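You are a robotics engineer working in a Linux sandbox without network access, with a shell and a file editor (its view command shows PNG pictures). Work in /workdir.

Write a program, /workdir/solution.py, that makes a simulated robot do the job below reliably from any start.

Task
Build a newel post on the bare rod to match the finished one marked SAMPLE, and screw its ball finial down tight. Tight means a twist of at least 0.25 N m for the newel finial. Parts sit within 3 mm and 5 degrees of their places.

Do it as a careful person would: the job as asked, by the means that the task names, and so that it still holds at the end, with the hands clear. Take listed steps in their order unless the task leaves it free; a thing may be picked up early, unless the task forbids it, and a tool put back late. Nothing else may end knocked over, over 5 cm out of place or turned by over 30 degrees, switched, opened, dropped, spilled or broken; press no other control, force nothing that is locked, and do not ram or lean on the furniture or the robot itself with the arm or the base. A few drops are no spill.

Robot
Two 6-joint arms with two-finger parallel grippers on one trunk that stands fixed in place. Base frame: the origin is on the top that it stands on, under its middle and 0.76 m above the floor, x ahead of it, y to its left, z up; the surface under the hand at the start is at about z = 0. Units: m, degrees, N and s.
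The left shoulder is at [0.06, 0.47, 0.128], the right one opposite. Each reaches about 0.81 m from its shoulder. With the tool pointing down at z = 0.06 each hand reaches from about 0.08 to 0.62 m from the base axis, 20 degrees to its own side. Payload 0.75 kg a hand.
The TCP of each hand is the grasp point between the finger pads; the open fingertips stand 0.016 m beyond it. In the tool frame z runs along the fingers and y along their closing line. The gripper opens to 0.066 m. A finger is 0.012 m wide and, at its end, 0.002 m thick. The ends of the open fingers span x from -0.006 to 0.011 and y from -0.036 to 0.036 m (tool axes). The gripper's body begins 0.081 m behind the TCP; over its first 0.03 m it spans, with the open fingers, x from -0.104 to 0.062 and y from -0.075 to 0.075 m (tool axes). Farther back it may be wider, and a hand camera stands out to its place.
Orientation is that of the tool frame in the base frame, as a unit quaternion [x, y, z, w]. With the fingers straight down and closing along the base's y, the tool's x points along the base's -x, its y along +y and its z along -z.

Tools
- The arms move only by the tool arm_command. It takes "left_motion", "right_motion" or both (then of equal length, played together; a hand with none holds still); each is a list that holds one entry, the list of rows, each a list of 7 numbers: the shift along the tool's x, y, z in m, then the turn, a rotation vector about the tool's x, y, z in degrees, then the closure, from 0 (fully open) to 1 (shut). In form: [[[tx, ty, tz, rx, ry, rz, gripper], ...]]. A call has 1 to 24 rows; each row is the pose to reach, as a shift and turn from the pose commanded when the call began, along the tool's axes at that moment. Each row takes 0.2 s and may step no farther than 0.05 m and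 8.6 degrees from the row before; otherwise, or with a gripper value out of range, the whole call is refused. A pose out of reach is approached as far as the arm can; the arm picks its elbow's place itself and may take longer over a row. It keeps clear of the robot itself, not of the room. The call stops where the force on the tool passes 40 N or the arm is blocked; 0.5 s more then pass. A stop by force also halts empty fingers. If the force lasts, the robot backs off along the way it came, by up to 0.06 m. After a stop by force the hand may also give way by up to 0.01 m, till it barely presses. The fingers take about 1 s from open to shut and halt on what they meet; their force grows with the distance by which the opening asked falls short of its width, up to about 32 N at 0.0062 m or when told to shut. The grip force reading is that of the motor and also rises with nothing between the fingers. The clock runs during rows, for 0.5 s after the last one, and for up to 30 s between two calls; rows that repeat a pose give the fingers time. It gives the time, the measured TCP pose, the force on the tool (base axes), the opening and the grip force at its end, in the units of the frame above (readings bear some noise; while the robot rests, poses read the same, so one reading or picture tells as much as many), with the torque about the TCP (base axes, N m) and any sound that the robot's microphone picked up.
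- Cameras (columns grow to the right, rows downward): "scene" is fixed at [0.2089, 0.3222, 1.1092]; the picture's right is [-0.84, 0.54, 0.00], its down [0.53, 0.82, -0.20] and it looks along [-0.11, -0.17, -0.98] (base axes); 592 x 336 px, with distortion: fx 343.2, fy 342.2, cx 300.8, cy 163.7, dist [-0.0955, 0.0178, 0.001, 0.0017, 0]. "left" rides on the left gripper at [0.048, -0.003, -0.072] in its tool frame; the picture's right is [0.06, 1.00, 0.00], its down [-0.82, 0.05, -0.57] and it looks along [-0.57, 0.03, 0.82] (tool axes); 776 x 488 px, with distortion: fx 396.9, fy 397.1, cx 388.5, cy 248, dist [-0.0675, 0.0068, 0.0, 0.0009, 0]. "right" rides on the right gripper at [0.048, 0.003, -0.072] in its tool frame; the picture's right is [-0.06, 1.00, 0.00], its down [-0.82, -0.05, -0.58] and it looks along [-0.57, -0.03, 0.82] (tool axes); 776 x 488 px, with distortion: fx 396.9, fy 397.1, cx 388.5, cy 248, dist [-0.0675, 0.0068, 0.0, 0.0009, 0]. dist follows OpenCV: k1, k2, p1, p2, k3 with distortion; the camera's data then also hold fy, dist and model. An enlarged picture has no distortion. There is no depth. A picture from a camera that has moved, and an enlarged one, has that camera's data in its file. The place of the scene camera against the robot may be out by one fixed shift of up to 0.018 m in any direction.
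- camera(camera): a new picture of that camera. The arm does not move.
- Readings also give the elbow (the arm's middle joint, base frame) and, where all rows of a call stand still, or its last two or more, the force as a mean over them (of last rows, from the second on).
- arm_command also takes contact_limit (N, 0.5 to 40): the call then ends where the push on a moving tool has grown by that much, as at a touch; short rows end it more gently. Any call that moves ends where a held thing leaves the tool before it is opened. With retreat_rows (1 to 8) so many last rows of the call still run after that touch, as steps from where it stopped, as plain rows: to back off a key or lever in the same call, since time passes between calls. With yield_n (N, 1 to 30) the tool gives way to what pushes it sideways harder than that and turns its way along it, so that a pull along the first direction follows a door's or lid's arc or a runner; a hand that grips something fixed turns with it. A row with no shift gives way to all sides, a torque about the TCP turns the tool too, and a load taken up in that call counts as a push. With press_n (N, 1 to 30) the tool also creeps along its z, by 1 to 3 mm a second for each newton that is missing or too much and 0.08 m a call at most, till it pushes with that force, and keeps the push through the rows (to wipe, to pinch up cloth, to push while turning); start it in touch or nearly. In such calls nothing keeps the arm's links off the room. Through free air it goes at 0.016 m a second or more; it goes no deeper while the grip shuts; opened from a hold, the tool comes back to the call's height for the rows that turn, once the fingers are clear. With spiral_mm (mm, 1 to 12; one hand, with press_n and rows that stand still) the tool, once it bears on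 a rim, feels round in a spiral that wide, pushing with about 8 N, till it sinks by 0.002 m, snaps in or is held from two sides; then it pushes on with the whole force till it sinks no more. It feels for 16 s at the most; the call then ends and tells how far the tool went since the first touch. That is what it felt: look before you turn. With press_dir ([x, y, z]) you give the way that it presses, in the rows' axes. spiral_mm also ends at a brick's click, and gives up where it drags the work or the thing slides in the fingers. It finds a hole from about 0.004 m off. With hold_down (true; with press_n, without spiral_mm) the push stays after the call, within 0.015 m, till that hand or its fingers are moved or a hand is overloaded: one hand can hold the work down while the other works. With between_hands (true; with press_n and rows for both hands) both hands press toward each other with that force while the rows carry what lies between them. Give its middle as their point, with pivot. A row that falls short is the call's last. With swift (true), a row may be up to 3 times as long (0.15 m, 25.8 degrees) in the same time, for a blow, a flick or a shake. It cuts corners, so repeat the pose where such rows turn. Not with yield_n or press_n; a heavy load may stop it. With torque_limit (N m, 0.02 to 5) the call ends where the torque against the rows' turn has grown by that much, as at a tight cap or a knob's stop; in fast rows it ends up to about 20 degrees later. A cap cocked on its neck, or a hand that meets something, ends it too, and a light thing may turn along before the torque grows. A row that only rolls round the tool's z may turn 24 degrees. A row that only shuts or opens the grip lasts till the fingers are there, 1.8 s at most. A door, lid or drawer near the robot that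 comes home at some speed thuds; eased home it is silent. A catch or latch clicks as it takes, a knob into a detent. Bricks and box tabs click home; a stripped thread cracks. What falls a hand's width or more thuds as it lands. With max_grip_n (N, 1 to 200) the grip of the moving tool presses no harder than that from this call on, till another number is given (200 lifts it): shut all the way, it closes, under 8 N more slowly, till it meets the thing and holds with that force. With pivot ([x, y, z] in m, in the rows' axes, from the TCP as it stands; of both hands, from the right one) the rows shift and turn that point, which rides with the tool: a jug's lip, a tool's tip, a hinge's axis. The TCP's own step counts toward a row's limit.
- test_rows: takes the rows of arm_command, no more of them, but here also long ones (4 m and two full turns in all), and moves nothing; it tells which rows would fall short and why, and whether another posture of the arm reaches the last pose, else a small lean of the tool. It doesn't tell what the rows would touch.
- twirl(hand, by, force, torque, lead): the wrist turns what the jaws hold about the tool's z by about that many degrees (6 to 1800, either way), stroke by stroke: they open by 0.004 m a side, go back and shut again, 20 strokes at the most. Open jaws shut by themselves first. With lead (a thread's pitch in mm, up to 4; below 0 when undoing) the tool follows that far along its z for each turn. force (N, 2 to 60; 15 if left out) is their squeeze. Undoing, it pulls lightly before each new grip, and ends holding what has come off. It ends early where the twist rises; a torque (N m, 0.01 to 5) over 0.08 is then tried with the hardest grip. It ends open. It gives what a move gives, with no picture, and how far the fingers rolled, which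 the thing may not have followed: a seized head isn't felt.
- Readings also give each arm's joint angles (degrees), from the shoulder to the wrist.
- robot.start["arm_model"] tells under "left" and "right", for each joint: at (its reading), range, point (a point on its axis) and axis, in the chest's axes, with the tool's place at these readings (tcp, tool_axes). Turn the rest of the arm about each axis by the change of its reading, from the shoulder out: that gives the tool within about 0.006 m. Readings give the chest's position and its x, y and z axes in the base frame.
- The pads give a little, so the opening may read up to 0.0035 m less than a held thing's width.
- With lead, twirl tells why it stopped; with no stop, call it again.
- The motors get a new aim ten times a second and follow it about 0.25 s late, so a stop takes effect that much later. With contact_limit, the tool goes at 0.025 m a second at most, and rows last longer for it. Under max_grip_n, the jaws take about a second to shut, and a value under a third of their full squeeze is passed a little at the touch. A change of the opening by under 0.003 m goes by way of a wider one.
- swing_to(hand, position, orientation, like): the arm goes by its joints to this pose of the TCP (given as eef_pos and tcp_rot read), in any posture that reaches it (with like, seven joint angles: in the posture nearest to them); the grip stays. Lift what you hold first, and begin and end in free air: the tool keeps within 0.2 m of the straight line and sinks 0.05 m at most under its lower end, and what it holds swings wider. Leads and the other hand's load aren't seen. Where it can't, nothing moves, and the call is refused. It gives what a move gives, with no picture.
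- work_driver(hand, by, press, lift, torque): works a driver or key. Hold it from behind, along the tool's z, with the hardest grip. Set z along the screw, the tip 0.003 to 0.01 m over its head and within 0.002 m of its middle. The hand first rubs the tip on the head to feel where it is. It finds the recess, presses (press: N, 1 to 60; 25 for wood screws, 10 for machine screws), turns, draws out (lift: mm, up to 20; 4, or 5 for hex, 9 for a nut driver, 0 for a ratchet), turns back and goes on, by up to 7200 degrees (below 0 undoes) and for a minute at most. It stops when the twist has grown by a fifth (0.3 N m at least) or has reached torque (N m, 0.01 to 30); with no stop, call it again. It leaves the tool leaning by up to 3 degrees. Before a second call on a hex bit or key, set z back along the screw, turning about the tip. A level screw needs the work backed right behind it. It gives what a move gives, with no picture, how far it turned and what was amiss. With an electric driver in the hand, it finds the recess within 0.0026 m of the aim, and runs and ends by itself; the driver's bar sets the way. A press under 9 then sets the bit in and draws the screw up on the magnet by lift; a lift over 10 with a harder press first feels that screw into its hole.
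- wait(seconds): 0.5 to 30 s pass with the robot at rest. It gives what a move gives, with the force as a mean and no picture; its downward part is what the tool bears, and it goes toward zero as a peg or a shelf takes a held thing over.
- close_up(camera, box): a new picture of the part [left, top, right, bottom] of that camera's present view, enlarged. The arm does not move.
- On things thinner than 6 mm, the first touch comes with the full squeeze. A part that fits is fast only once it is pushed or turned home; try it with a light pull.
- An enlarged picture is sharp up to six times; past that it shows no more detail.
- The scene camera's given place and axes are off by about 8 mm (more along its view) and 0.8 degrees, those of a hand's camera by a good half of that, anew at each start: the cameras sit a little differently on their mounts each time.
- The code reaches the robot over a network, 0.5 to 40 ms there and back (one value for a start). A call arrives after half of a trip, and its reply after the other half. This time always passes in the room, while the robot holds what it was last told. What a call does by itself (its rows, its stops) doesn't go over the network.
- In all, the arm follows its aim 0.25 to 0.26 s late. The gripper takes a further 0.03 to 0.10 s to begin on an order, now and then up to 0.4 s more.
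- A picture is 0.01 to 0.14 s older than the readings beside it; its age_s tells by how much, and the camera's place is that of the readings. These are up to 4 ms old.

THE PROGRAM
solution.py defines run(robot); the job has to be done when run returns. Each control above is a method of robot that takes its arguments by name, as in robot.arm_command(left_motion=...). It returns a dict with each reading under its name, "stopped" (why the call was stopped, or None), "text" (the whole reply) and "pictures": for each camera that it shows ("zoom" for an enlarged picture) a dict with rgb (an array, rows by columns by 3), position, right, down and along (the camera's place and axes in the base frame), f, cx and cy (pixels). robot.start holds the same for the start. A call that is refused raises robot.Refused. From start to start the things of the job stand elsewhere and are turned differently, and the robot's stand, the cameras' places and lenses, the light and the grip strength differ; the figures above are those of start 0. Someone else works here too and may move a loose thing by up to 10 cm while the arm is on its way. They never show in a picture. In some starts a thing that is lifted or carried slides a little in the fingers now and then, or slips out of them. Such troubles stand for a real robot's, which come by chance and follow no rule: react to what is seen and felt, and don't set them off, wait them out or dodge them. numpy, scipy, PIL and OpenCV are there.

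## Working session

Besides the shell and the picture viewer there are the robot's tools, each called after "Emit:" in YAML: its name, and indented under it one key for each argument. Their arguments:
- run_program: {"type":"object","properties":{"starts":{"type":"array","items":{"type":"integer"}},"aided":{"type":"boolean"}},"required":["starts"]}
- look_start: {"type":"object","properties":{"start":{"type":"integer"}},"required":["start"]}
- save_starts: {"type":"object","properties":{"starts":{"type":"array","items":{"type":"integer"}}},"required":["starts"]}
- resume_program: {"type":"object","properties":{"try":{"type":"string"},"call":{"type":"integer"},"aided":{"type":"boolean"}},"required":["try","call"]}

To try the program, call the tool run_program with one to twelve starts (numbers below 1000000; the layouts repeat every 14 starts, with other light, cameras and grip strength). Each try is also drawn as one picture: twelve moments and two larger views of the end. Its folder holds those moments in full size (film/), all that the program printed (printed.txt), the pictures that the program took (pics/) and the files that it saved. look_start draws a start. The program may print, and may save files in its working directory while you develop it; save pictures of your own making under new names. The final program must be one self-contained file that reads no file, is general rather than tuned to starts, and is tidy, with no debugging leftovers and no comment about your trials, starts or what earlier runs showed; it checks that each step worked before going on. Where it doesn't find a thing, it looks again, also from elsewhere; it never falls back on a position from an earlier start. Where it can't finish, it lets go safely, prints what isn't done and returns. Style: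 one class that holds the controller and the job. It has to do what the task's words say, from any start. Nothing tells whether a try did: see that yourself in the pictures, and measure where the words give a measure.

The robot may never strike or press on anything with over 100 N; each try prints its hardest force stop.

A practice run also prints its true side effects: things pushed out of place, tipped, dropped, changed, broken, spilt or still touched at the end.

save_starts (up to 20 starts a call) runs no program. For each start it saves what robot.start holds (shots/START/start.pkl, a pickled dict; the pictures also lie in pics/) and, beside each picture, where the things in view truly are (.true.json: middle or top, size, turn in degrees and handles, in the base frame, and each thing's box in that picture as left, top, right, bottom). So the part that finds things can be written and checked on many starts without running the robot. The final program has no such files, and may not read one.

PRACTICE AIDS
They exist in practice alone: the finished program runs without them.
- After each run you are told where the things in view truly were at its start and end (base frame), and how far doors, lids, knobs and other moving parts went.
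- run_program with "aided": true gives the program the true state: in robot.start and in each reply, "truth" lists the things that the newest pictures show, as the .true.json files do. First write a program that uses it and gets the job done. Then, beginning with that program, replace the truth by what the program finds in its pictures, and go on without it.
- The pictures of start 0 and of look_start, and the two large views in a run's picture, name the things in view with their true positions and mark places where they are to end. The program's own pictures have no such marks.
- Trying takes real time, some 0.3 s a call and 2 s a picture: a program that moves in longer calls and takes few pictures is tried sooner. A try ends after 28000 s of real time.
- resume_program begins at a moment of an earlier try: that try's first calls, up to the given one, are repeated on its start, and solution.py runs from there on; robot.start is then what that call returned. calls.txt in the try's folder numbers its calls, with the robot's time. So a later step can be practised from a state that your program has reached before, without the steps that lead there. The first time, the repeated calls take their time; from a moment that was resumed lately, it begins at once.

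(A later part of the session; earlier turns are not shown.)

```bash
cd /workdir && cat src/b_vision.py
```

```text
# ---------------------------------------------------------------- vision

def make_view(picture, position=None, axes=None, rgb=None):
    """A picture with its lens and the camera's pose; `blind` marks what the robot itself hides."""
    if axes is None:
        position = np.array(picture["position"], float)
        axes = np.stack([picture["right"], picture["down"], picture["along"]], 1)
        axes = Rotation.from_matrix(axes).as_matrix()
    if rgb is None:
        rgb = np.asarray(picture["rgb"], np.float32)
        rgb = rgb * np.float32(140 / max(np.percentile(rgb, 70), 20))
    smooth = cv2.GaussianBlur(rgb, (0, 0), 0.9)
    return SimpleNamespace(
        rgb=rgb, position=position, axes=axes, blind=np.zeros(rgb.shape[:2], np.uint8), heeded=1, fields={},
        focal=np.array([picture["f"], picture.get("fy", picture["f"])]),
        centre=np.array([picture["cx"], picture["cy"]]),
        dist=np.array(picture.get("dist", np.zeros(5)), float),
        gradient=[cv2.Sobel(smooth, -1, *order, ksize=3) / 8 for order in ((1, 0), (0, 1))])


def ignore_backdrop(view, backdrop):
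    """Heed only those edges of a view that lie where it differs from an earlier one of the same scene."""
    now, before = (cv2.GaussianBlur(picture.rgb, (0, 0), 1.5) + 5 for picture in (view, backdrop))
    change = np.abs(now - np.median(now / before, axis=(0, 1)) * before).max(2)
    slope = np.hypot(*backdrop.gradient).max(2)
    changed = (change > 5 + cv2.dilate(slope, np.ones((5, 5)))).astype(np.uint8)
    changed = cv2.dilate(cv2.morphologyEx(changed, cv2.MORPH_OPEN, np.ones((3, 3))), np.ones((11, 11)))
    view.heeded, view.fields = changed[..., None], {}
    view.gradient = [gradient * view.heeded for gradient in view.gradient]


def project(view, points):
    local = (points - view.position) @ view.axes
    flat = np.clip(local[..., :2] / np.maximum(local[..., 2:], 1e-4), -1.6, 1.6)
    x, y = flat[..., 0], flat[..., 1]
    k1, k2, p1, p2 = view.dist[:4]
    r2 = x * x + y * y
    scale = 1 + k1 * r2 + k2 * r2 * r2
    bent = np.stack([x * scale + 2 * p1 * x * y + p2 * (r2 + 2 * x * x),
                     y * scale + p1 * (r2 + 2 * y * y) + 2 * p2 * x * y], -1)
    return bent * view.focal + view.centre


def sample(image, pixels, outside=0):
    """The image's values at an array of pixel positions."""
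    flat = pixels.reshape(-1, 2).astype(np.float32)
    padded = np.vstack([flat, np.zeros((-len(flat) % 1024, 2), np.float32)]).reshape(-1, 1024, 2)
    values = cv2.remap(image, padded, None, cv2.INTER_LINEAR, borderValue=[outside] * 4)
    return values.reshape(-1, *image.shape[2:])[:len(flat)].reshape(*pixels.shape[:-1], *image.shape[2:])


def is_visible(view, pixels):
    return sample(view.blind, pixels, outside=1) == 0


def brassiness(rgb):
    """1 for the deep yellow of brass, 0 for steel and wood."""
    red, green, blue = np.moveaxis(rgb, -1, 0)
    return np.clip(((np.minimum(red, 1.3 * green) - blue) / (red + green + blue + 30) - 0.21) / 0.06, 0, 1)


def edge_field(rgb, blur):
    """The picture's edges as vectors of length up to 1, whatever their contrast.

    A vector points at twice the angle of the edge's normal, so that it doesn't matter which
    side of the edge is the brighter.
    """
    def doubled_slope(width):
        smooth = cv2.GaussianBlur(rgb, (0, 0), width)
        slope = (cv2.Sobel(smooth, -1, 1, 0, ksize=3) + 1j * cv2.Sobel(smooth, -1, 0, 1, ksize=3)) / 8
        return (slope * slope).sum(2)

    sharp, soft = doubled_slope(blur), doubled_slope(3 * blur)
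    nearby = cv2.dilate(np.abs(sharp), np.ones((2 * int(blur + 0.8) + 1,) * 2))
    field = sharp / (0.8 * nearby + 2 * np.abs(soft) + 20 / blur**2)
    return np.dstack([field.real, field.imag]).astype(np.float32)


def level_grid(centre, half, step, height):
    ticks = np.arange(-half, half + step / 2, step)
    x, y = np.meshgrid(centre[0] + ticks, centre[1] + ticks)
    return np.dstack([x, y, np.full_like(x, height)])


def circle_edges(centre, radius, count):
    """Points and tangents of a level circle."""
    angle = (np.arange(count) + 0.5) * 2 * np.pi / count
    out = np.stack([np.cos(angle), np.sin(angle), 0 * angle], 1)
    return np.hstack([np.asarray(centre) + radius * out, np.cross(UP, out)])


def line_edges(start, end, count):
    start, end = np.asarray(start, float), np.asarray(end, float)
    points = start + (np.arange(count)[:, None] + 0.5) / count * (end - start)
    return np.hstack([points, np.tile(unit(end - start), (count, 1))])


def plate_edges():
    corners = np.array([[1, 1], [-1, 1], [-1, -1], [1, -1], [1, 1]])
    sides = [line_edges([*a, PLATE_TOP], [*b, PLATE_TOP], 20)
             for a, b in zip(PLATE_HALF * corners, PLATE_HALF * corners[1:])]
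    bolts = [circle_edges([*c, PLATE_TOP], BOLT_RADIUS, 16) for c in BOLT_OFFSET * corners[:4]]
    return np.vstack(sides + bolts)


def rod_edges(camera, bare_from):
    """The flanks and the tip of the rod, as seen from a camera placed in the plate's axes."""
    distance = np.hypot(*camera[:2])
    spread = np.degrees(np.arccos(min(ROD_RADIUS / distance, 1)))
    feet = [ROD_RADIUS * heading(bearing(camera) + side * spread) for side in (-1, 1)]
    count = int(6 + 120 * (ROD_TOP - bare_from))
    flanks = [line_edges(foot + (bare_from + 0.003) * UP, foot + (ROD_TOP - 0.001) * UP, count)
              for foot in feet]
    return np.vstack(flanks + [circle_edges(ROD_TOP * UP, ROD_TIP_RADIUS, TIP_POINTS)])


def part_edges(part, camera, spacing=0.003):
    """The silhouette and the crisp circles that a camera sees of a part, all in the part's axes."""
    outline = np.vstack([[0, part.outline[0, 1]], part.outline, [0, part.height]])
    runs = np.diff(outline, axis=0)
    normals = unit(runs[:, ::-1] * [1, -1])
    distance, toward = np.hypot(*camera[:2]), bearing(camera)
    least = 0.013 / np.linalg.norm(camera - part.height * UP)
    edges = [circle_edges(height * UP, radius, int(max(6.3 * radius, least) / spacing)) for radius, height in part.circles]
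    for (radius, height), run, (out, up), before, ahead in zip(outline[1:], runs[1:], normals[1:], normals, runs):
        if (ahead[0] * run[1] - ahead[1] * run[0] > 0
                and all(np.hypot(radius - r, height - z) > 0.001 for r, z in part.circles)):
            corner = circle_edges(height * UP, radius, int(6.3 * radius / spacing))
            sight = np.stack([corner[:, :2] @ camera[:2] / radius - radius, 0 * corner[:, 0] + camera[2] - height], 1)
            edges.append(corner[(sight @ before) * (sight @ [out, up]) < 0])
        grazing = (radius * out - (camera[2] - height) * up) / (distance * out + 1e-9)
        if abs(grazing) < 1:
            for side in (-1, 1):
                flank = heading(toward + side * np.degrees(np.arccos(grazing)))
                edges.append(line_edges(radius * flank + height * UP, (radius + run[0]) * flank + (height + run[1]) * UP,
                                        round(np.hypot(*run) / spacing)))
    return unhidden(np.vstack(edges), part, camera)


def unhidden(edges, part, camera):
    """The edges that the part doesn't hide from the camera."""
    rays = edges[:, None, :3] + np.geomspace(0.001, 0.25, 24)[:, None] * unit(camera - edges[:, None, :3])
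    solid = np.interp(rays[..., 2], part.outline[:, 1], part.outline[:, 0], left=0, right=0) - 0.0003
    return edges[np.all(np.linalg.norm(rays[..., :2], axis=2) > solid, axis=1)]


def finger_edges(opening):
    outlines = [FINGER_OUTLINE * [1, side, 1] + [0, side * opening / 2, 0] for side in (-1, 1)]
    return np.vstack([line_edges(a, b, 14) for outline in outlines for a, b in zip(outline, outline[1:])])


def placed(edges, position, axes):
    return np.hstack([edges[:, :3] @ axes.T + position, edges[:, 3:] @ axes.T])


def edge_pixels(view, edges):
    """Where the edges lie in the picture, and their normals there."""
    pixels = project(view, edges[:, :3])
    along = unit(project(view, edges[:, :3] + 1e-4 * edges[:, 3:]) - pixels)
    return pixels, along[:, ::-1] * [1, -1]


def match_edges(view, pixels, normals, reach):
    """The offset along each normal to the best edge within reach, and whether there is one."""
    offsets = np.arange(-reach - 3, reach + 3.01, 0.25)
    probes = pixels[:, None] + offsets[:, None] * normals[:, None]
    probes = probes + np.multiply.outer([-1.3, 0, 1.3], normals[:, None, ::-1] * [1, -1])
    dx, dy = (sample(gradient, probes).mean(0) for gradient in view.gradient)
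    nx, ny = normals[:, None, :1], normals[:, None, 1:]
    across = np.linalg.norm(dx * nx + dy * ny, axis=2)
    aligned = across > 1.5 * np.linalg.norm(dy * nx - dx * ny, axis=2)
    centre = across[:, 12:-12]
    peak = (centre >= across[:, 11:-13]) & (centre > across[:, 13:-11]) & aligned[:, 12:-12]
    crispness = centre - (across[:, :-24] + across[:, 24:]) / 3
    offsets = offsets[12:-12]
    worth = peak * np.sqrt(np.clip(crispness - 1, 0, 20)) * np.exp(-(offsets / reach) ** 2)
    return offsets[worth.argmax(1)], worth.max(1) > 0


def fit_pose(view, model, position, axes, position_doubt, angle_doubt, reaches=(6, 4, 3, 2, 2), pivot=None):
    """Move a model until its edges lie on the picture's. The doubts say how far it may go.

    The model is a function of the camera's place in the model's axes. The result's `support`
    is the share of the visible edges that the picture confirms.
    """
    pivot = np.zeros(3) if pivot is None else pivot
    doubt = np.r_[np.broadcast_to(position_doubt, 3), np.broadcast_to(angle_doubt, 3)]

    def pose(x):
        moved = from_rotvec(x[3:] * doubt[3:]) @ axes
        return position + x[:3] * doubt[:3] + (axes - moved) @ pivot, moved

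    def misfit(x):
        origin, moved = pose(x)
        error = ((project(view, points @ moved.T + origin) - targets) * normals).sum(1)
        soft = np.sign(error) * np.sqrt(np.log1p((error / scale) ** 2)) * scale
        return np.r_[soft / 1.2, x]

    x = np.zeros(6)
    for reach in reaches:
        origin, moved = pose(x)
        edges = model((view.position - origin) @ moved)
        pixels, normals = edge_pixels(view, placed(edges, origin, moved))
        visible = is_visible(view, pixels)
        offsets, found = match_edges(view, pixels, normals, reach)
        found &= visible
        points, normals, scale = edges[found, :3], normals[found], reach / 3
        targets = pixels[found] + offsets[found, None] * normals
        x = least_squares(misfit, x, diff_step=None, max_nfev=12).x
    origin, moved = pose(x)
    confirmed = found & (np.abs(offsets) < 1.3)
    return SimpleNamespace(position=origin, axes=moved, confirmed=confirmed, visible=visible,
                           support=confirmed.sum() / max(visible.sum(), 0.4 * len(visible)))


def best_fit(fits):
    return max(fits, key=lambda fit: fit.support)


def edge_agreement(view, edges, points, blur=1.5):
    """How well the picture bears out each edge, from -1 to 1, if it is moved to these points."""
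    if blur not in view.fields:
        view.fields[blur] = edge_field(view.rgb, blur) * (view.blind == 0)[..., None] * view.heeded
    _, normals = edge_pixels(view, edges)
    wanted = (normals[:, 0] + 1j * normals[:, 1]) ** 2
    found = sample(view.fields[blur], project(view, points))
    return found[..., 0] * wanted.real + found[..., 1] * wanted.imag


def best_shift(view, edges, shifts, blur=1.5):
    """Of these shifts of the edges, the one that suits the picture best, with its score."""
    scores = edge_agreement(view, edges, edges[:, :3] + shifts[:, None], blur).mean(1)
    return shifts[scores.argmax()], scores.max()


def fit_part(view, part, position, search, depth):
    """Fit a standing part to a view, within `search` sideways and `depth` up or down."""
    def shifted(start, half, step, blur):
        count = 2 * int(half / step) + 1
        edges = placed(part_edges(part, view.position - start, 0.004), start, np.eye(3))
        shift, score = best_shift(view, edges, box_points((-half, half), (-half, half), (0, 0), (count, count, 1)), blur)
        return score, start + shift

    sight = position + part.grip * UP - view.position
    pixel = np.linalg.norm(sight) / view.focal[0]
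    if search > 20 * pixel:
        position = shifted(position, search, 3 * pixel, 3.0)[1]
    swell = depth * part.radius / np.linalg.norm(sight) / pixel
    rises = np.linspace(-depth, depth, 2 * int(np.ceil(swell / 2)) + 1)
    guesses = [shifted(position + rise * sight / sight[2], min(search, 20 * pixel), 1.5 * pixel, 1.5) for rise in rises]
    fits = [fit_pose(view, lambda camera: part_edges(part, camera), start, np.eye(3), (0.003, 0.003, 0.002), (0.3, 0.3, 0.01), (3, 2, 2))
            for _, start in sorted(guesses, key=lambda guess: -guess[0])[:3]]
    return best_fit(fits)


def fit_standing(view, part, guess, search):
    """Fit a part that stands on the board or, if the picture clearly says so, on the bench."""
    sight = guess + part.grip * UP - view.position
    board, bench = (fit_part(view, part, guess + (floor - guess[2]) * sight / sight[2], search, 0.003)
                    for floor in (BOARD_TOP, 0.0))
    return bench if bench.support > board.support + 0.1 else board


def fit_crown(view, part, crown):
    """Fit the top face of a part, or its ball, to a view from above, however the rest of it is tilted."""
    if part.circles:
        radius = part.outline[-1, 0]
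        part = turned_part([(radius, part.height - 0.0001), (radius, part.height)], part.circles, part.height)
    fit = fit_part(view, part, crown - part.crown * UP, 0.001, 0.001)
    if fit.support < 0.7:
        fit = best_fit([fit, fit_part(view, part, crown - part.crown * UP, 0.012, 0.008)])
    fit.position = fit.position + part.crown * fit.axes[:, 2]
    return fit


def fit_post(view, position, axes, stack, doubt):
    """Fit the plate and its rod to a view, tilting them by about `doubt` degrees at the most.

    The result's `tip` is the top of the rod, and it has a support for the plate and for the rod.
    """
    def plate(camera):
        return unhidden(plate_edges(), stacked(stack), camera)

    def rod(camera):
        return rod_edges(camera, top_of(stack))

    edges = placed(plate((view.position - position) @ axes), position, axes)
    shift, _ = best_shift(view, edges, level_grid([0, 0], 0.02, 0.001, 0).reshape(-1, 3))
    fit = best_fit(fit_pose(view, plate, start, axes, (0.03, 0.03, 0.007 * doubt), (doubt, doubt, 4), (8, 6, 4, 3))
                   for start in (position, position + shift))
    plate_support, edges = fit.support, rod((view.position - fit.position) @ fit.axes)
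    flanks = len(edges) - TIP_POINTS
    beyond = [line_edges(flank[:3] * [1, 1, 0] + (ROD_TOP + 0.005) * UP, flank[:3] * [1, 1, 0] + (ROD_TOP + 0.02) * UP, 5)
              for flank in edges[[0, flanks - 1]]]
    weights = np.r_[np.full(flanks, 1 / max(flanks, 30)), np.full(TIP_POINTS, 1 / TIP_POINTS), np.full(10, -0.04)]
    edges = np.vstack([edges, *beyond])
    half = min(0.008 * doubt, 0.016)
    shifts = box_points((-half, half), (-half, half), (0, 0), (2 * int(half / 0.0005) + 1,) * 2 + (1,))
    standing = placed(edges, fit.position, fit.axes)
    points = standing[:, :3] + shifts[:, None] * edges[:, 2:3] / ROD_TOP
    shift = shifts[(edge_agreement(view, standing, points) @ weights).argmax()]
    axes = from_rotvec(np.degrees(np.cross(UP, shift) / ROD_TOP)) @ fit.axes
    fit = fit_pose(view, lambda camera: np.vstack([plate(camera), rod(camera)]), fit.position, axes,
                   (0.01, 0.01, 0.007 * doubt), (doubt / 2, doubt / 2, 2), (4, 3, 2, 2))
    fit.rod_support = fit.confirmed[-TIP_POINTS - flanks:] @ weights[:-10] / weights[:-10].sum()
    fit.plate_support, fit.tip = plate_support, fit.position + ROD_TOP * fit.axes[:, 2]
    return fit


def peaks(scores, count, spacing):
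    """The indices of the highest places of a map, at least `spacing` cells apart."""
    tops = scores >= cv2.dilate(scores, np.ones((2 * spacing + 1,) * 2))
    return sorted(zip(*np.nonzero(tops & (scores > 0))), key=lambda cell: -scores[cell])[:count]


def search_plates(view, centre, half):
    """The two most plate-like places within `half` of the centre, as (position, yaw)."""
    step, size = 0.002, 56
    grid = level_grid(centre, half + size * step, step, PLATE_TOP)
    pixels = project(view, grid)
    seen = cv2.erode(is_visible(view, pixels).astype(np.uint8), np.ones((5, 5)))
    field = edge_field(sample(view.rgb, pixels), 1.2) * seen[..., None]
    poses, maps = list(itertools.product(range(0, 90, 3), (0.96, 1.0, 1.04))), []
    for yaw, scale in poses:
        edges = placed(plate_edges(), np.zeros(3), turn("z", yaw))
        cells = np.round(edges[:, :2] * scale / step).astype(int) + size
        wanted = -(edges[:, 3] + 1j * edges[:, 4]) ** 2
        template = np.zeros((2 * size + 1, 2 * size + 1, 2), np.float32)
        np.add.at(template, (cells[:, 1], cells[:, 0]), np.stack([wanted.real, wanted.imag], 1))
        maps.append(cv2.matchTemplate(field, template, cv2.TM_CCORR))
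    best = np.argmax(maps, axis=0)
    return [(grid[row + size, column + size] * [1, 1, 0], poses[best[row, column]][0])
            for row, column in peaks(np.max(maps, axis=0), 2, 30)]


def is_post(fit):
    return fit.support > 0.6 and fit.rod_support > 0.55


def is_plate(fit):
    return fit.plate_support > 0.6


def find_post(view, centre, half, stack, doubt, proof=is_post):
    """The fit of the plate whose rod carries this stack, or None if the view doesn't show it."""
    fits = (fit_post(view, position, turn("z", yaw), stack, doubt) for position, yaw in search_plates(view, centre, half))
    return next(filter(proof, fits), None)


def find_plates(view, centre, half):
    """The fits of the plates near the centre, whatever stands on them."""
    fits = [fit_pose(view, lambda camera: plate_edges(), position, turn("z", yaw), 0.02, 1, (8, 6, 4, 3))
            for position, yaw in search_plates(view, centre, half)]
    return [fit for fit in fits if fit.support > 0.6]


def find_label(view, centre, half):
    """The middle of the sample's red label, if it lies within `half` of the centre."""
    step = 0.002
    grid = level_grid(centre, half, step, PLATE_TOP)
    red, green, blue = np.moveaxis(sample(view.rgb, project(view, grid)), -1, 0)
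    mask = ((red > 2.2 * np.maximum(green, blue)) & (red > 70)).astype(np.uint8)
    count, labels = cv2.connectedComponents(cv2.morphologyEx(mask, cv2.MORPH_CLOSE, np.ones((7, 7))))
    blobs = [grid[labels == label] for label in range(1, count)]
    blobs = [blob for blob in blobs if 0.0004 < len(blob) * step**2 < 0.0025]
    return max(blobs, key=len).mean(0) * [1, 1, 0] if blobs else None


def warmth(view):
    """How much redder than the bench each pixel is: below -0.1 for steel that mirrors the ceiling."""
    if "warmth" not in view.fields:
        smooth = cv2.GaussianBlur(view.rgb, (0, 0), 1.5) + 8
        ratio = np.log(smooth[..., 0] / smooth[..., 2])
        view.fields["warmth"] = ratio - np.median(ratio[(view.blind == 0) & (smooth.mean(2) > 70)])
    return view.fields["warmth"]


def metal_share(view, part, position):
    """The share of a standing part's top that has the colour of its metal, seen from above."""
    top = sample(warmth(view), project(view, circle_edges(position + part.height * UP, 0.0105, 24)[:, :3]))
    return np.mean(top > 0.3 if part.brass else top < -0.04)


def evidence_for(view, part, position):
    """The length of the part's edges that a view from above bears out, less what it belies."""
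    spacing = 0.002
    edges = placed(part_edges(part, view.position - position, spacing), position, np.eye(3))
    edges = edges[is_visible(view, project(view, edges[:, :3]))]
    length = spacing * (edge_agreement(view, edges, edges[:, :3], 1.0) - 0.2).sum()
    if not part.circles:
        length += 0.04 * glint(view, part, position)
    return length * colour_match(view, part, position) * min(2 * metal_share(view, part, position), 1)


def glint(view, part, position):
    """From 0 to 1, how clearly the middle of a polished ball mirrors a lamp while its rim stays dull."""
    rings = np.stack([circle_edges(position + part.grip * UP, share * part.radius, 40)[:, :3]
                      for share in (0.1, 0.2, 0.3, 0.4, 0.5, 0.8)])
    light = sample(view.rgb, project(view, rings)).mean(2)
    return np.clip(light[:-1].max() / (np.percentile(light[-1], 80) + 1) - 1, 0, 1)


def colour_match(view, part, position):
    """From 1 where the part's body shows the colour of its metal to 0 where it shows the other's."""
    sight = unit(view.position - position)
    across = unit(np.cross(sight, heading(30)))
    ring = circle_edges(np.zeros(3), part.radius, 40)[:, :2] @ [across, np.cross(sight, across)]
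    points = position + part.grip * UP + np.multiply.outer([0.6, 0.75, 0.9], ring)
    brass = brassiness(sample(view.rgb, project(view, points))).mean(1).max()
    return np.clip(brass / 0.4 if part.brass else (0.6 - brass) / 0.3, 0, 1)


def find_parts(view, names, centre, half, taken):
    """The evidence for each named part within `half` of the centre, and its place. Some places are taken."""
    grid = level_grid(centre, half, 0.002, BOARD_TOP)
    spots, claims = list(taken), {}
    for name in names:
        part = PARTS[name]
        rings = np.vstack([circle_edges(height * UP, radius, 20)
                           for radius, height in part.circles[:2] + [(part.radius, part.grip)]])
        scores = edge_agreement(view, placed(rings, centre, np.eye(3)), grid[:, :, None] + rings[:, :3]).mean(2)
        tint = cv2.blur(sample(warmth(view), project(view, grid + part.height * UP)), (11, 11))
        scores = (scores + 1) * (tint > 0.2 if part.brass else tint < -0.02)
        for cell in peaks(scores.astype(np.float32), 10, 12):
            guess = grid[cell]
            spot = next((i for i, other in enumerate(spots) if np.linalg.norm((guess - other)[:2]) < 0.03), len(spots))
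            if spot == len(spots):
                spots.append(guess)
            claims[name, spot] = max(claims.get((name, spot), (0, None)), locate_part(view, part, guess), key=lambda claim: claim[0])
    table = np.array([[claims.get((name, spot), [0])[0] for spot in range(len(taken), len(spots))] for name in names])
    return {names[row]: claims[names[row], len(taken) + column]
            for row, column in zip(*linear_sum_assignment(table, maximize=True)) if table[row, column] > FAINT}


def locate_part(view, part, guess):
    """The evidence for a part near the guess, on the board or on the bench, and its place."""
    sight = guess + part.height * UP - view.position
    places = [guess + (floor - guess[2]) * sight / sight[2] for floor in (BOARD_TOP, 0.0)]
    shifts = box_points((-0.004, 0.004), (-0.004, 0.004), (0, 0), (17, 17, 1))
    places = [place + best_shift(view, placed(part_edges(part, view.position - place), place, np.eye(3)), shifts, 1.0)[0] for place in places]
    return max(evidence_for(view, part, place) for place in places), places[0]


def read_order(view, foot, axes):
    """The order of the parts on a finished post, by the outline and the colour at every height."""
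    names = [name for name in PARTS if name != FINIAL]
    camera = (view.position - foot) @ axes

    @functools.cache
    def merit(name, below):
        part, height = PARTS[name], top_of(below) * UP
        edges = part_edges(turned_part(part.outline, [], 0.0), camera - height, 0.001)
        across = np.abs(edges[:, :3] @ unit(np.cross(UP, camera))) > 0.9 * np.hypot(*edges[:, :2].T)
        flanks = placed(edges[across], foot + axes @ height, axes)
        agreement = edge_agreement(view, flanks, flanks[:, :3]).mean()
        front = box_points((0, 0), (-0.008, 0.008), (0.003, part.height - 0.003), (1, 5, 9)) + height
        front = (front + [0.8 * part.radius, 0, 0]) @ (axes @ turn("z", bearing(camera))).T + foot
        brass = brassiness(sample(view.rgb, project(view, front))).mean()
        return part.height * (agreement + 0.5 * (brass if part.brass else -brass))

    best = max(itertools.permutations(names),
               key=lambda order: sum(merit(name, frozenset(order[:i])) for i, name in enumerate(order)))
    return [*best, FINIAL]


def fit_sample(view, plate):
    """The order of the parts on a finished post, and the share of its outline that then fits."""
    ball, top = PARTS[FINIAL], top_of(PARTS) - PARTS[FINIAL].height
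    seat = plate.position + top * plate.axes[:, 2]
    edges = placed(part_edges(ball, view.position - seat), seat, np.eye(3))
    shift, _ = best_shift(view, edges, np.outer(np.linspace(-0.012, 0.012, 49), view.axes[:, 0]))
    axes = from_rotvec(np.degrees(np.cross(UP, shift)) / top) @ plate.axes
    order = read_order(view, plate.position, axes)
    fit = fit_pose(view, lambda camera: np.vstack([plate_edges(), part_edges(stacked(order), camera)]),
                   plate.position, axes, 0.005, 1, (4, 3, 2))
    return order, fit.confirmed[len(plate_edges()):].mean()


def side_axes(view, point):
    """Level toward the camera, level across its sight, and up, as the rows of a matrix."""
    toward = unit((view.position - point) * [1, 1, 0])
    return np.stack([toward, np.cross(UP, toward), UP])


def side_shifts(view, point, half, step):
    """Shifts across the sight of a camera that looks from the side."""
    count = 2 * int(half / step) + 1
    return box_points((0, 0), (-half, half), (-half, half), (1, count, count)) @ side_axes(view, point)


def fit_tip(view, tip, stack, search):
    """Fit the top of the post to an enlarged view from the side. Its `position` is the tip's."""
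    shoulder = max(THREAD_START, top_of(stack))
    thread = [(0.0045, shoulder + 0.0001), (0.0045, ROD_TOP - 0.002), (ROD_TIP_RADIUS, ROD_TOP - 0.0018),
              (ROD_TIP_RADIUS, ROD_TOP)]
    post = turned_part(np.vstack([stacked(stack).outline[:-1], [(ROD_RADIUS, shoulder)], thread]),
                       [(ROD_RADIUS, THREAD_START), (ROD_TIP_RADIUS, ROD_TOP)], 0.0)

    def top(camera):
        edges = part_edges(post, camera + ROD_TOP * UP, 0.001)
        return placed(edges[edges[:, 2] > ROD_TOP - 0.042], -ROD_TOP * UP, np.eye(3))

    shift, _ = best_shift(view, placed(top(view.position - tip), tip, np.eye(3)), side_shifts(view, tip, search, 0.0003))
    return fit_pose(view, top, tip + shift, np.eye(3), 0.0005, 0.2, (4, 3))


def fit_from_side(view, part, position, axes, slide, tilt):
    """Fit a part to an enlarged view from the side, if it may have slid and tilted this far."""
    middle, toward = part.crown * UP, side_axes(view, position)[0]
    shifts, guesses = side_shifts(view, position, slide, 0.0005), []
    for angle in np.arange(-tilt, tilt + 0.1, 2):
        tilted = from_rotvec(angle * toward) @ axes
        start = position + (axes - tilted) @ middle
        edges = placed(part_edges(part, (view.position - start) @ tilted, 0.002), start, tilted)
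        shift, score = best_shift(view, edges, shifts, 2.0)
        guesses.append((score - 0.002 * abs(angle) - 3 * np.linalg.norm(shift), start + shift, tilted))
    _, start, tilted = max(guesses, key=lambda guess: guess[0])
    return fit_pose(view, lambda camera: part_edges(part, camera, 0.0015), start, tilted,
                    0.001, 0.7, (5, 4, 3), middle)
```

```bash
cd /workdir && cat src/c_ctrl.py
```

```text
# ---------------------------------------------------------------- the controller and the job

@contextlib.contextmanager
def noting_setback():
    """Report a step that failed, and go on after it."""
    try:
        yield
    except RuntimeError as trouble:
        print(f"Setback: {trouble}.")


class NewelBuilder:
    """Drives the robot and builds the post. A step that fails raises RuntimeError."""

    def __init__(self, robot):
        self.robot = robot
        self.readings = robot.start
        self.arms = [self.describe_arm(hand) for hand in ("left", "right")]
        self.rod = None             # where the plate with the rod was seen last
        self.sample = None          # where the sample stands
        self.order = list(PARTS)    # the sample's parts from the bottom up, once it has been read
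        self.loose = {}             # where the parts that are still to be fitted stand
        self.stack = []             # the parts on the rod, from the bottom up

    def describe_arm(self, hand):
        model, picture = self.robot.start["arm_model"][hand], self.robot.start["pictures"][hand]
        tcp, tool = np.array(self.readings[hand + "_eef_pos"]), np.array(model["tool_axes"]).T
        shoulder = np.add(self.readings["chest position"], model["point"][1])
        camera = make_view(picture)
        return SimpleNamespace(
            hand=hand, shoulder=shoulder, side=np.sign(shoulder[1]), sense=np.sign(model["axis"][0][2]),
            command=(tcp, tool), closure=0.0, trend=np.zeros(6), offsets=np.zeros(6),
            lag=np.stack([JOINT_SAG, JOINT_PLAY], 1),
            lag_doubt=np.array([np.diag([0.2, 0.03 + 0.15 * play]) ** 2 for play in JOINT_PLAY]),
            mount=tool.T @ (camera.position - tcp), mount_axes=tool.T @ camera.axes,
            mount_twist=np.zeros(3), post=None, backdrop=None, held=None)

    def other(self, arm):
        return self.arms[arm is self.arms[0]]

    def nearest_arm(self, point):
        return min(self.arms, key=lambda arm: np.linalg.norm(arm.shoulder - point))

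    # ------------------------------------------------------------ commanding the soft arms

    def call(self, control, **arguments):
        try:
            reply = getattr(self.robot, control)(**arguments)
        except self.robot.Refused as refusal:
            raise RuntimeError(f"{control} was refused: {refusal}") from refusal
        if "left_eef_pos" in reply:
            self.readings = reply
        return reply

    def reading(self, arm, name):
        return np.array(self.readings[f"{arm.hand}_{name}"], float)

    def joints(self, arm):
        """The joint readings, made finer with the TCP reading."""
        coarse = np.delete(self.reading(arm, "joint angles"), 2)
        fine = inverse_kinematics(arm, self.reading(arm, "eef_pos"), forward_kinematics(arm, coarse)[1])
        return fine if fine is not None and np.abs(fine - coarse).max() < 2 else coarse

    def pose(self, arm):
        """Where the TCP truly is, as far as the calibration knows."""
        return forward_kinematics(arm, self.joints(arm) + arm.offsets)

    def aim(self, arm, q, point, axes):
        """The joint readings of a pose, and the command that gets there from q against friction."""
        goal = inverse_kinematics(arm, point, axes)
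        if goal is None:
            raise RuntimeError(f"the {arm.hand} arm can't reach {np.round(point, 3)}")
        goal = goal - arm.offsets
        arm.trend = np.where(np.abs(goal - q) > 0.03, np.sign(goal - q), arm.trend)
        return goal, goal + arm.lag[:, 0] + arm.trend * arm.lag[:, 1]

    def learn_lag(self, arm, before):
        """Update each joint's sag and play from the move just made, as a Kalman filter does."""
        q, commanded = self.joints(arm), inverse_kinematics(arm, *arm.command)
        if commanded is None or np.abs(commanded - q).max() > 12:
            return
        for joint, (lag, doubt) in enumerate(zip(arm.lag, arm.lag_doubt)):
            share = np.array([1.0, arm.trend[joint]])
            surprise = commanded[joint] - q[joint] - share @ lag
            sliding = (q[joint] - before[joint]) * arm.trend[joint] > 0.08
            if sliding or surprise * arm.trend[joint] > 0:
                gain = doubt @ share / (share @ doubt @ share + JOINT_SCATTER[joint] ** 2)
                lag += gain * surprise
                doubt -= np.outer(gain, share @ doubt)

    def doubt_sag(self, arm, distance):
        """The sag changes with the posture, and with the load as if the hand had gone some way."""
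        arm.lag_doubt[:, 0, 0] += (distance * SAG_PER_METRE) ** 2 + 0.02**2

    def send(self, arm, poses, **options):
        """Command a run of poses as rows. Gives the reason if the robot stopped short."""
        rows, last = [], arm.command
        for pose in poses:
            rows += straight_line(last, pose, 0.048, 25 if options.get("swift") else 8.3)
            last = pose
        for first in range(0, len(rows), 24):
            batch, (origin, frame) = rows[first:first + 24], arm.command
            motion = [np.r_[frame.T @ (point - origin), to_rotvec(frame.T @ axes), arm.closure].tolist()
                      for point, axes in batch]
            reply = self.call("arm_command", **{arm.hand + "_motion": [motion]}, **options)
            arm.command = batch[-1]
            if reply["stopped"] or "out of reach" in reply["text"]:
                lag = 0 if reply["stopped"] else arm.lag[:, 0] + arm.trend * arm.lag[:, 1]
                arm.command = forward_kinematics(arm, self.joints(arm) + lag)
                arm.lag_doubt[:, 0, 0] += 0.3**2
                return reply["stopped"] or "a pose was out of reach"
        return None

    def follow(self, arm, path, free=True, **options):
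        """Take the true TCP through these poses. Says whether a limit on the torque ended the move.

        In free air the arm's sag is learnt on the way.
        """
        q = start = self.joints(arm)
        commands = []
        for pose in path:
            q, command = self.aim(arm, q, *pose)
            commands.append(forward_kinematics(arm, command))
        self.doubt_sag(arm, min(np.linalg.norm(path[-1][0] - self.pose(arm)[0]), 0.2))
        stopped = self.send(arm, commands, **options)
        if arm.held and self.reading(arm, "gripper_width") < arm.held.width - 0.008:
            name, arm.held = arm.held.name, None
            raise RuntimeError(f"the {name} slipped out of the fingers")
        if stopped and not ("torque_limit" in options and "torque" in stopped):
            raise RuntimeError(f"the {arm.hand} arm was stopped: {stopped}")
        if free:
            self.learn_lag(arm, start)
        return bool(stopped)

    def move(self, arm, point, axes, step=0.025, free=True):
        self.follow(arm, straight_line(self.pose(arm), (point, axes), step, 6.0), free)

    def settle(self, arm, point, axes, tolerance=0.0007):
        """Move to a pose close by and correct until the readings agree with it sideways."""
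        for _ in range(4):
            self.move(arm, point, axes, 0.005)
            if np.linalg.norm((self.pose(arm)[0] - point) * [1, 1, 0.3]) < tolerance:
                break

    def set_jaws(self, arm, opening, force=200):
        """Open or shut the jaws where the hand is, and give the opening that they come to."""
        arm.closure = float(np.clip(1 - opening / FULL_OPENING, 0, 1))
        self.send(arm, [arm.command] * 4, max_grip_n=force)
        return float(self.reading(arm, "gripper_width"))

    # ------------------------------------------------------------ keeping clear

    def obstacles(self, but=None):
        """Everything known to stand on the bench, as upright cylinders."""
        posts = [cylinder_round(name, place) for name, place in self.loose.items() if name != but]
        if self.sample is not None:
            neck = top_of(PARTS) - PARTS[FINIAL].height
            posts += [(*self.sample[:2], POST_RADIUS, neck, 0.0), cylinder_round(FINIAL, self.sample + neck * UP)]
        if self.rod is not None and but != "post":
            posts += [(*self.rod[:2], ROD_RADIUS, ROD_TOP, 0.0), (*self.rod[:2], POST_RADIUS, top_of(self.stack), 0.0)]
        return np.array(posts + ROBOT_POSTS)

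    def room(self, arm, pose, opening=None, but=None):
        """How far the arm, and what it holds, stays from everything else at this pose."""
        q = inverse_kinematics(arm, *pose, margin=3.0)
        if q is None:
            return -1.0
        opening = (1 - arm.closure) * FULL_OPENING if opening is None else opening
        front = finger_points(arm.held.width if arm.held else opening)
        if arm.held:
            front = np.vstack([front, surface_points(PARTS[arm.held.name]) @ arm.held.axes.T + arm.held.position])
        body, front = (points @ pose[1].T + pose[0] for points in (HAND_BODY, front))
        posts, links = self.obstacles(but), link_points(arm, q)
        other = self.other(arm)
        tcp, tool = self.pose(other)
        neighbour = np.vstack([link_points(other, self.joints(other) + other.offsets), HAND_BODY[::3] @ tool.T + tcp])
        return min(gap_to_posts(body, posts), gap_to_posts(front, posts), body[:, 2].min() - BOARD_TOP,
                   gap_to_posts(links, posts) - LINK_RADIUS, np.linalg.norm(links[-1] - arm.shoulder) - LEAST_REACH,
                   cdist(np.vstack([body, front, links]), neighbour).min() - LINK_RADIUS)

    def travel(self, arm, point, axes):
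        """Go by the joints to a pose in free air, in as wide an arc as it takes to keep clear."""
        start, goal = self.joints(arm) + arm.offsets, inverse_kinematics(arm, point, axes)
        if goal is None:
            raise RuntimeError(f"the {arm.hand} arm can't reach {np.round(point, 3)}")
        t = np.linspace(0, 1, int(np.linalg.norm(goal - start) / 7) + 4)[1:, None]
        wanted = min(0.03, self.room(arm, (point, axes)), max(self.room(arm, self.pose(arm)), 0.01)) - 0.003
        bulges = sorted(itertools.product((0, -15, 15), (0, -10, -25, 15), (0, -15, -35, 20)), key=np.linalg.norm)
        best = None, 0.003
        for bulge in bulges:
            path = [forward_kinematics(arm, q) for q in start + t * (goal - start) + 4 * t * (1 - t) * [*bulge, 0, 0, 0]]
            room = min(self.room(arm, pose) for pose in path)
            best = max(best, (path, room), key=lambda plan: plan[1])
            if room > wanted:
                break
        if best[0] is None:
            raise RuntimeError(f"the {arm.hand} arm has no clear way to {np.round(point, 3)}")
        self.follow(arm, best[0])

    def rise(self, arm, height):
        """Lift the hand straight up to this height, or as far as it reaches."""
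        point, axes = self.pose(arm)
        path = straight_line((point, axes), (np.array([*point[:2], max(height, point[2])]), axes), 0.02, 6.0)
        path = list(itertools.takewhile(lambda pose: inverse_kinematics(arm, *pose, margin=3.0) is not None, path))
        if path:
            self.follow(arm, path)

    def park(self, arm):
        self.travel(arm, np.array([arm.shoulder[0] + 0.3, arm.shoulder[1], CLEAR_HEIGHT]), leaning_tool(180, 0))

    # ------------------------------------------------------------ looking

    def camera_pose(self, arm, q, offsets, twist):
        tcp, tool = forward_kinematics(arm, q + offsets)
        tips = np.array([PAD_X, 0, 0.016])
        mount = tips + from_rotvec(twist) @ (arm.mount - tips)
        return tcp + tool @ mount, tool @ from_rotvec(twist) @ arm.mount_axes

    def calibrated(self, arm, picture):
        """A picture from the hand's camera as a view at its true pose, with the fingers masked."""
        q = self.joints(arm)
        view = make_view(picture, *self.camera_pose(arm, q, arm.offsets, arm.mount_twist))
        view.q, (tcp, tool) = q, self.pose(arm)
        opening = float(self.reading(arm, "gripper_width"))
        for side in (-1, 1):
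            outline = FINGER_OUTLINE * [1, side, 1] + [0, side * opening / 2, 0]
            a, b, c, d = project(view, outline @ tool.T + tcp)
            far = 2 * view.focal[0]
            corners = np.array([b + far * unit(a - b), b, c, c + far * unit(d - c)])
            cv2.fillPoly(view.blind, [corners.round().astype(np.int32)], 1)
        view.blind = cv2.dilate(view.blind, np.ones((9, 9), np.uint8))
        return view

    def look(self, arm):
        return self.calibrated(arm, self.call("camera", camera=arm.hand)["pictures"][arm.hand])

    def box_around(self, arm, point):
        """The part of the hand camera's picture that shows a hand's width around the point."""
        lens = make_view(self.robot.start["pictures"][arm.hand],
                         *self.camera_pose(arm, self.joints(arm), arm.offsets, arm.mount_twist))
        size = np.array(lens.blind.shape[::-1])
        reach = 0.065 * lens.focal[0] / np.linalg.norm(point - lens.position)
        middle = np.clip(project(lens, point), reach, size - reach)
        return [int(edge) for edge in (*(middle - reach), *(middle + reach))]

    def look_closely(self, arm, box):
        view = self.calibrated(arm, self.call("close_up", camera=arm.hand, box=box)["pictures"]["zoom"])
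        view.box = box
        return view

    def viewing_pose(self, arm, target, distance, lean, azimuth):
        """The pose whose camera has the target in the middle of its picture."""
        tool = leaning_tool(azimuth, lean)
        return target - tool @ (arm.mount + distance * arm.mount_axes[:, 2]), tool

    def go_to_first(self, arm, poses, room=0.025):
        """Travel to the first of these poses that has room."""
        pose = next((pose for pose in poses if self.room(arm, pose) > room), None)
        if pose is None:
            raise RuntimeError(f"the {arm.hand} hand has no room to look from")
        self.travel(arm, *pose)

    def look_down(self, arm, target, distance, lean, twist):
        """Look at a place from above, the fingers turned by about `twist` from the arm toward the back."""
        if np.linalg.norm((self.pose(self.other(arm))[0] - target)[:2]) < 0.19:
            self.park(self.other(arm))
        azimuth = bearing(target - arm.shoulder) - arm.side * twist
        self.go_to_first(arm, (self.viewing_pose(arm, target, distance + farther, lean, azimuth + change)
                               for farther in (0, 0.04, 0.08) for change in fan(15, 90)))
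        return self.look(arm)

    def look_across(self, arm, foot, azimuth):
        """Look at a post from the side, from about this bearing."""
        self.go_to_first(arm, (self.viewing_pose(arm, foot + 0.14 * UP, 0.32, -34, azimuth + change)
                               for change in fan(10, 120)))
        return self.look(arm)

    # ------------------------------------------------------------ calibrating

    def calibrate(self, arm):
        """Find the arm's joint offsets and its camera's mount from three views of the plate."""
        for shift in (0, 20, -20, 40):
            views, fits = [], []
            for distance, lean, twist in ((0.41, 40, 25), (0.38, 45, 70), (0.37, 25, 45)):
                view = self.look_down(arm, self.rod, distance, lean, twist + shift)
                fit = find_post(view, self.rod, 0.16, self.stack, 4)
                if fit:
                    views.append(view)
                    fits.append(fit)
                    self.rod = fit.position * [1, 1, 0]
            if len(fits) == 3:
                self.calibrate_mount(arm, views)
                if self.calibrate_joints(arm, views, fits):
                    return
        raise RuntimeError(f"the {arm.hand} hand's views of the plate don't agree")

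    def calibrate_mount(self, arm, views):
        """Find where the camera sits on the hand from the open fingers, which are dark in every view."""
        darkest = np.minimum(np.max([view.rgb for view in views], axis=0), 110)
        view = make_view(self.robot.start["pictures"][arm.hand], arm.mount, arm.mount_axes, darkest)
        edges = finger_edges(float(self.reading(arm, "gripper_width")))
        shifts = box_points((-0.015, 0.015), (-0.015, 0.015), (-0.015, 0.015), (37, 37, 16)) @ view.axes.T
        shift, _ = best_shift(view, edges, shifts, 3.0)
        fit = fit_pose(view, lambda camera: edges, shift, np.eye(3), 0.003, 0.5, (6, 4, 3, 2), PINCH)
        if fit.support > 0.6:
            arm.mount, arm.mount_axes = fit.axes.T @ (arm.mount - fit.position), fit.axes.T @ arm.mount_axes

    def calibrate_joints(self, arm, views, fits):
        """Fit the joints' offsets to views of a plate that stood still. Says whether they agree."""
        first = bearing(fits[0].axes[:, 0])

        def misfit(x):
            plate, flat = np.array([x[9], x[10], 0]) / 1000, turn("z", x[11])
            errors = [x[:3] / 0.7, x[3:6] / 3, x[6:9] / 0.4]
            for view, fit in zip(views, fits):
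                seen = fit.axes @ turn("z", 90 * np.round((first - bearing(fit.axes[:, 0])) / 90))
                position, axes = self.camera_pose(arm, view.q, x[:6], x[6:9])
                errors += [(plate + flat @ seen.T @ (view.position - fit.position) - position) / 0.0015,
                           to_rotvec(flat @ seen.T @ view.axes @ axes.T) / 0.3]
            return np.concatenate(errors)

        best = least_squares(misfit, np.r_[arm.offsets, arm.mount_twist, 1000 * self.rod[:2], first])
        agreed = np.abs(best.fun).max() < 3.5
        if agreed:
            arm.offsets, arm.mount_twist = best.x[:6], best.x[6:9]
            self.rod = np.array([*best.x[9:11], 0]) / 1000
        return agreed
```

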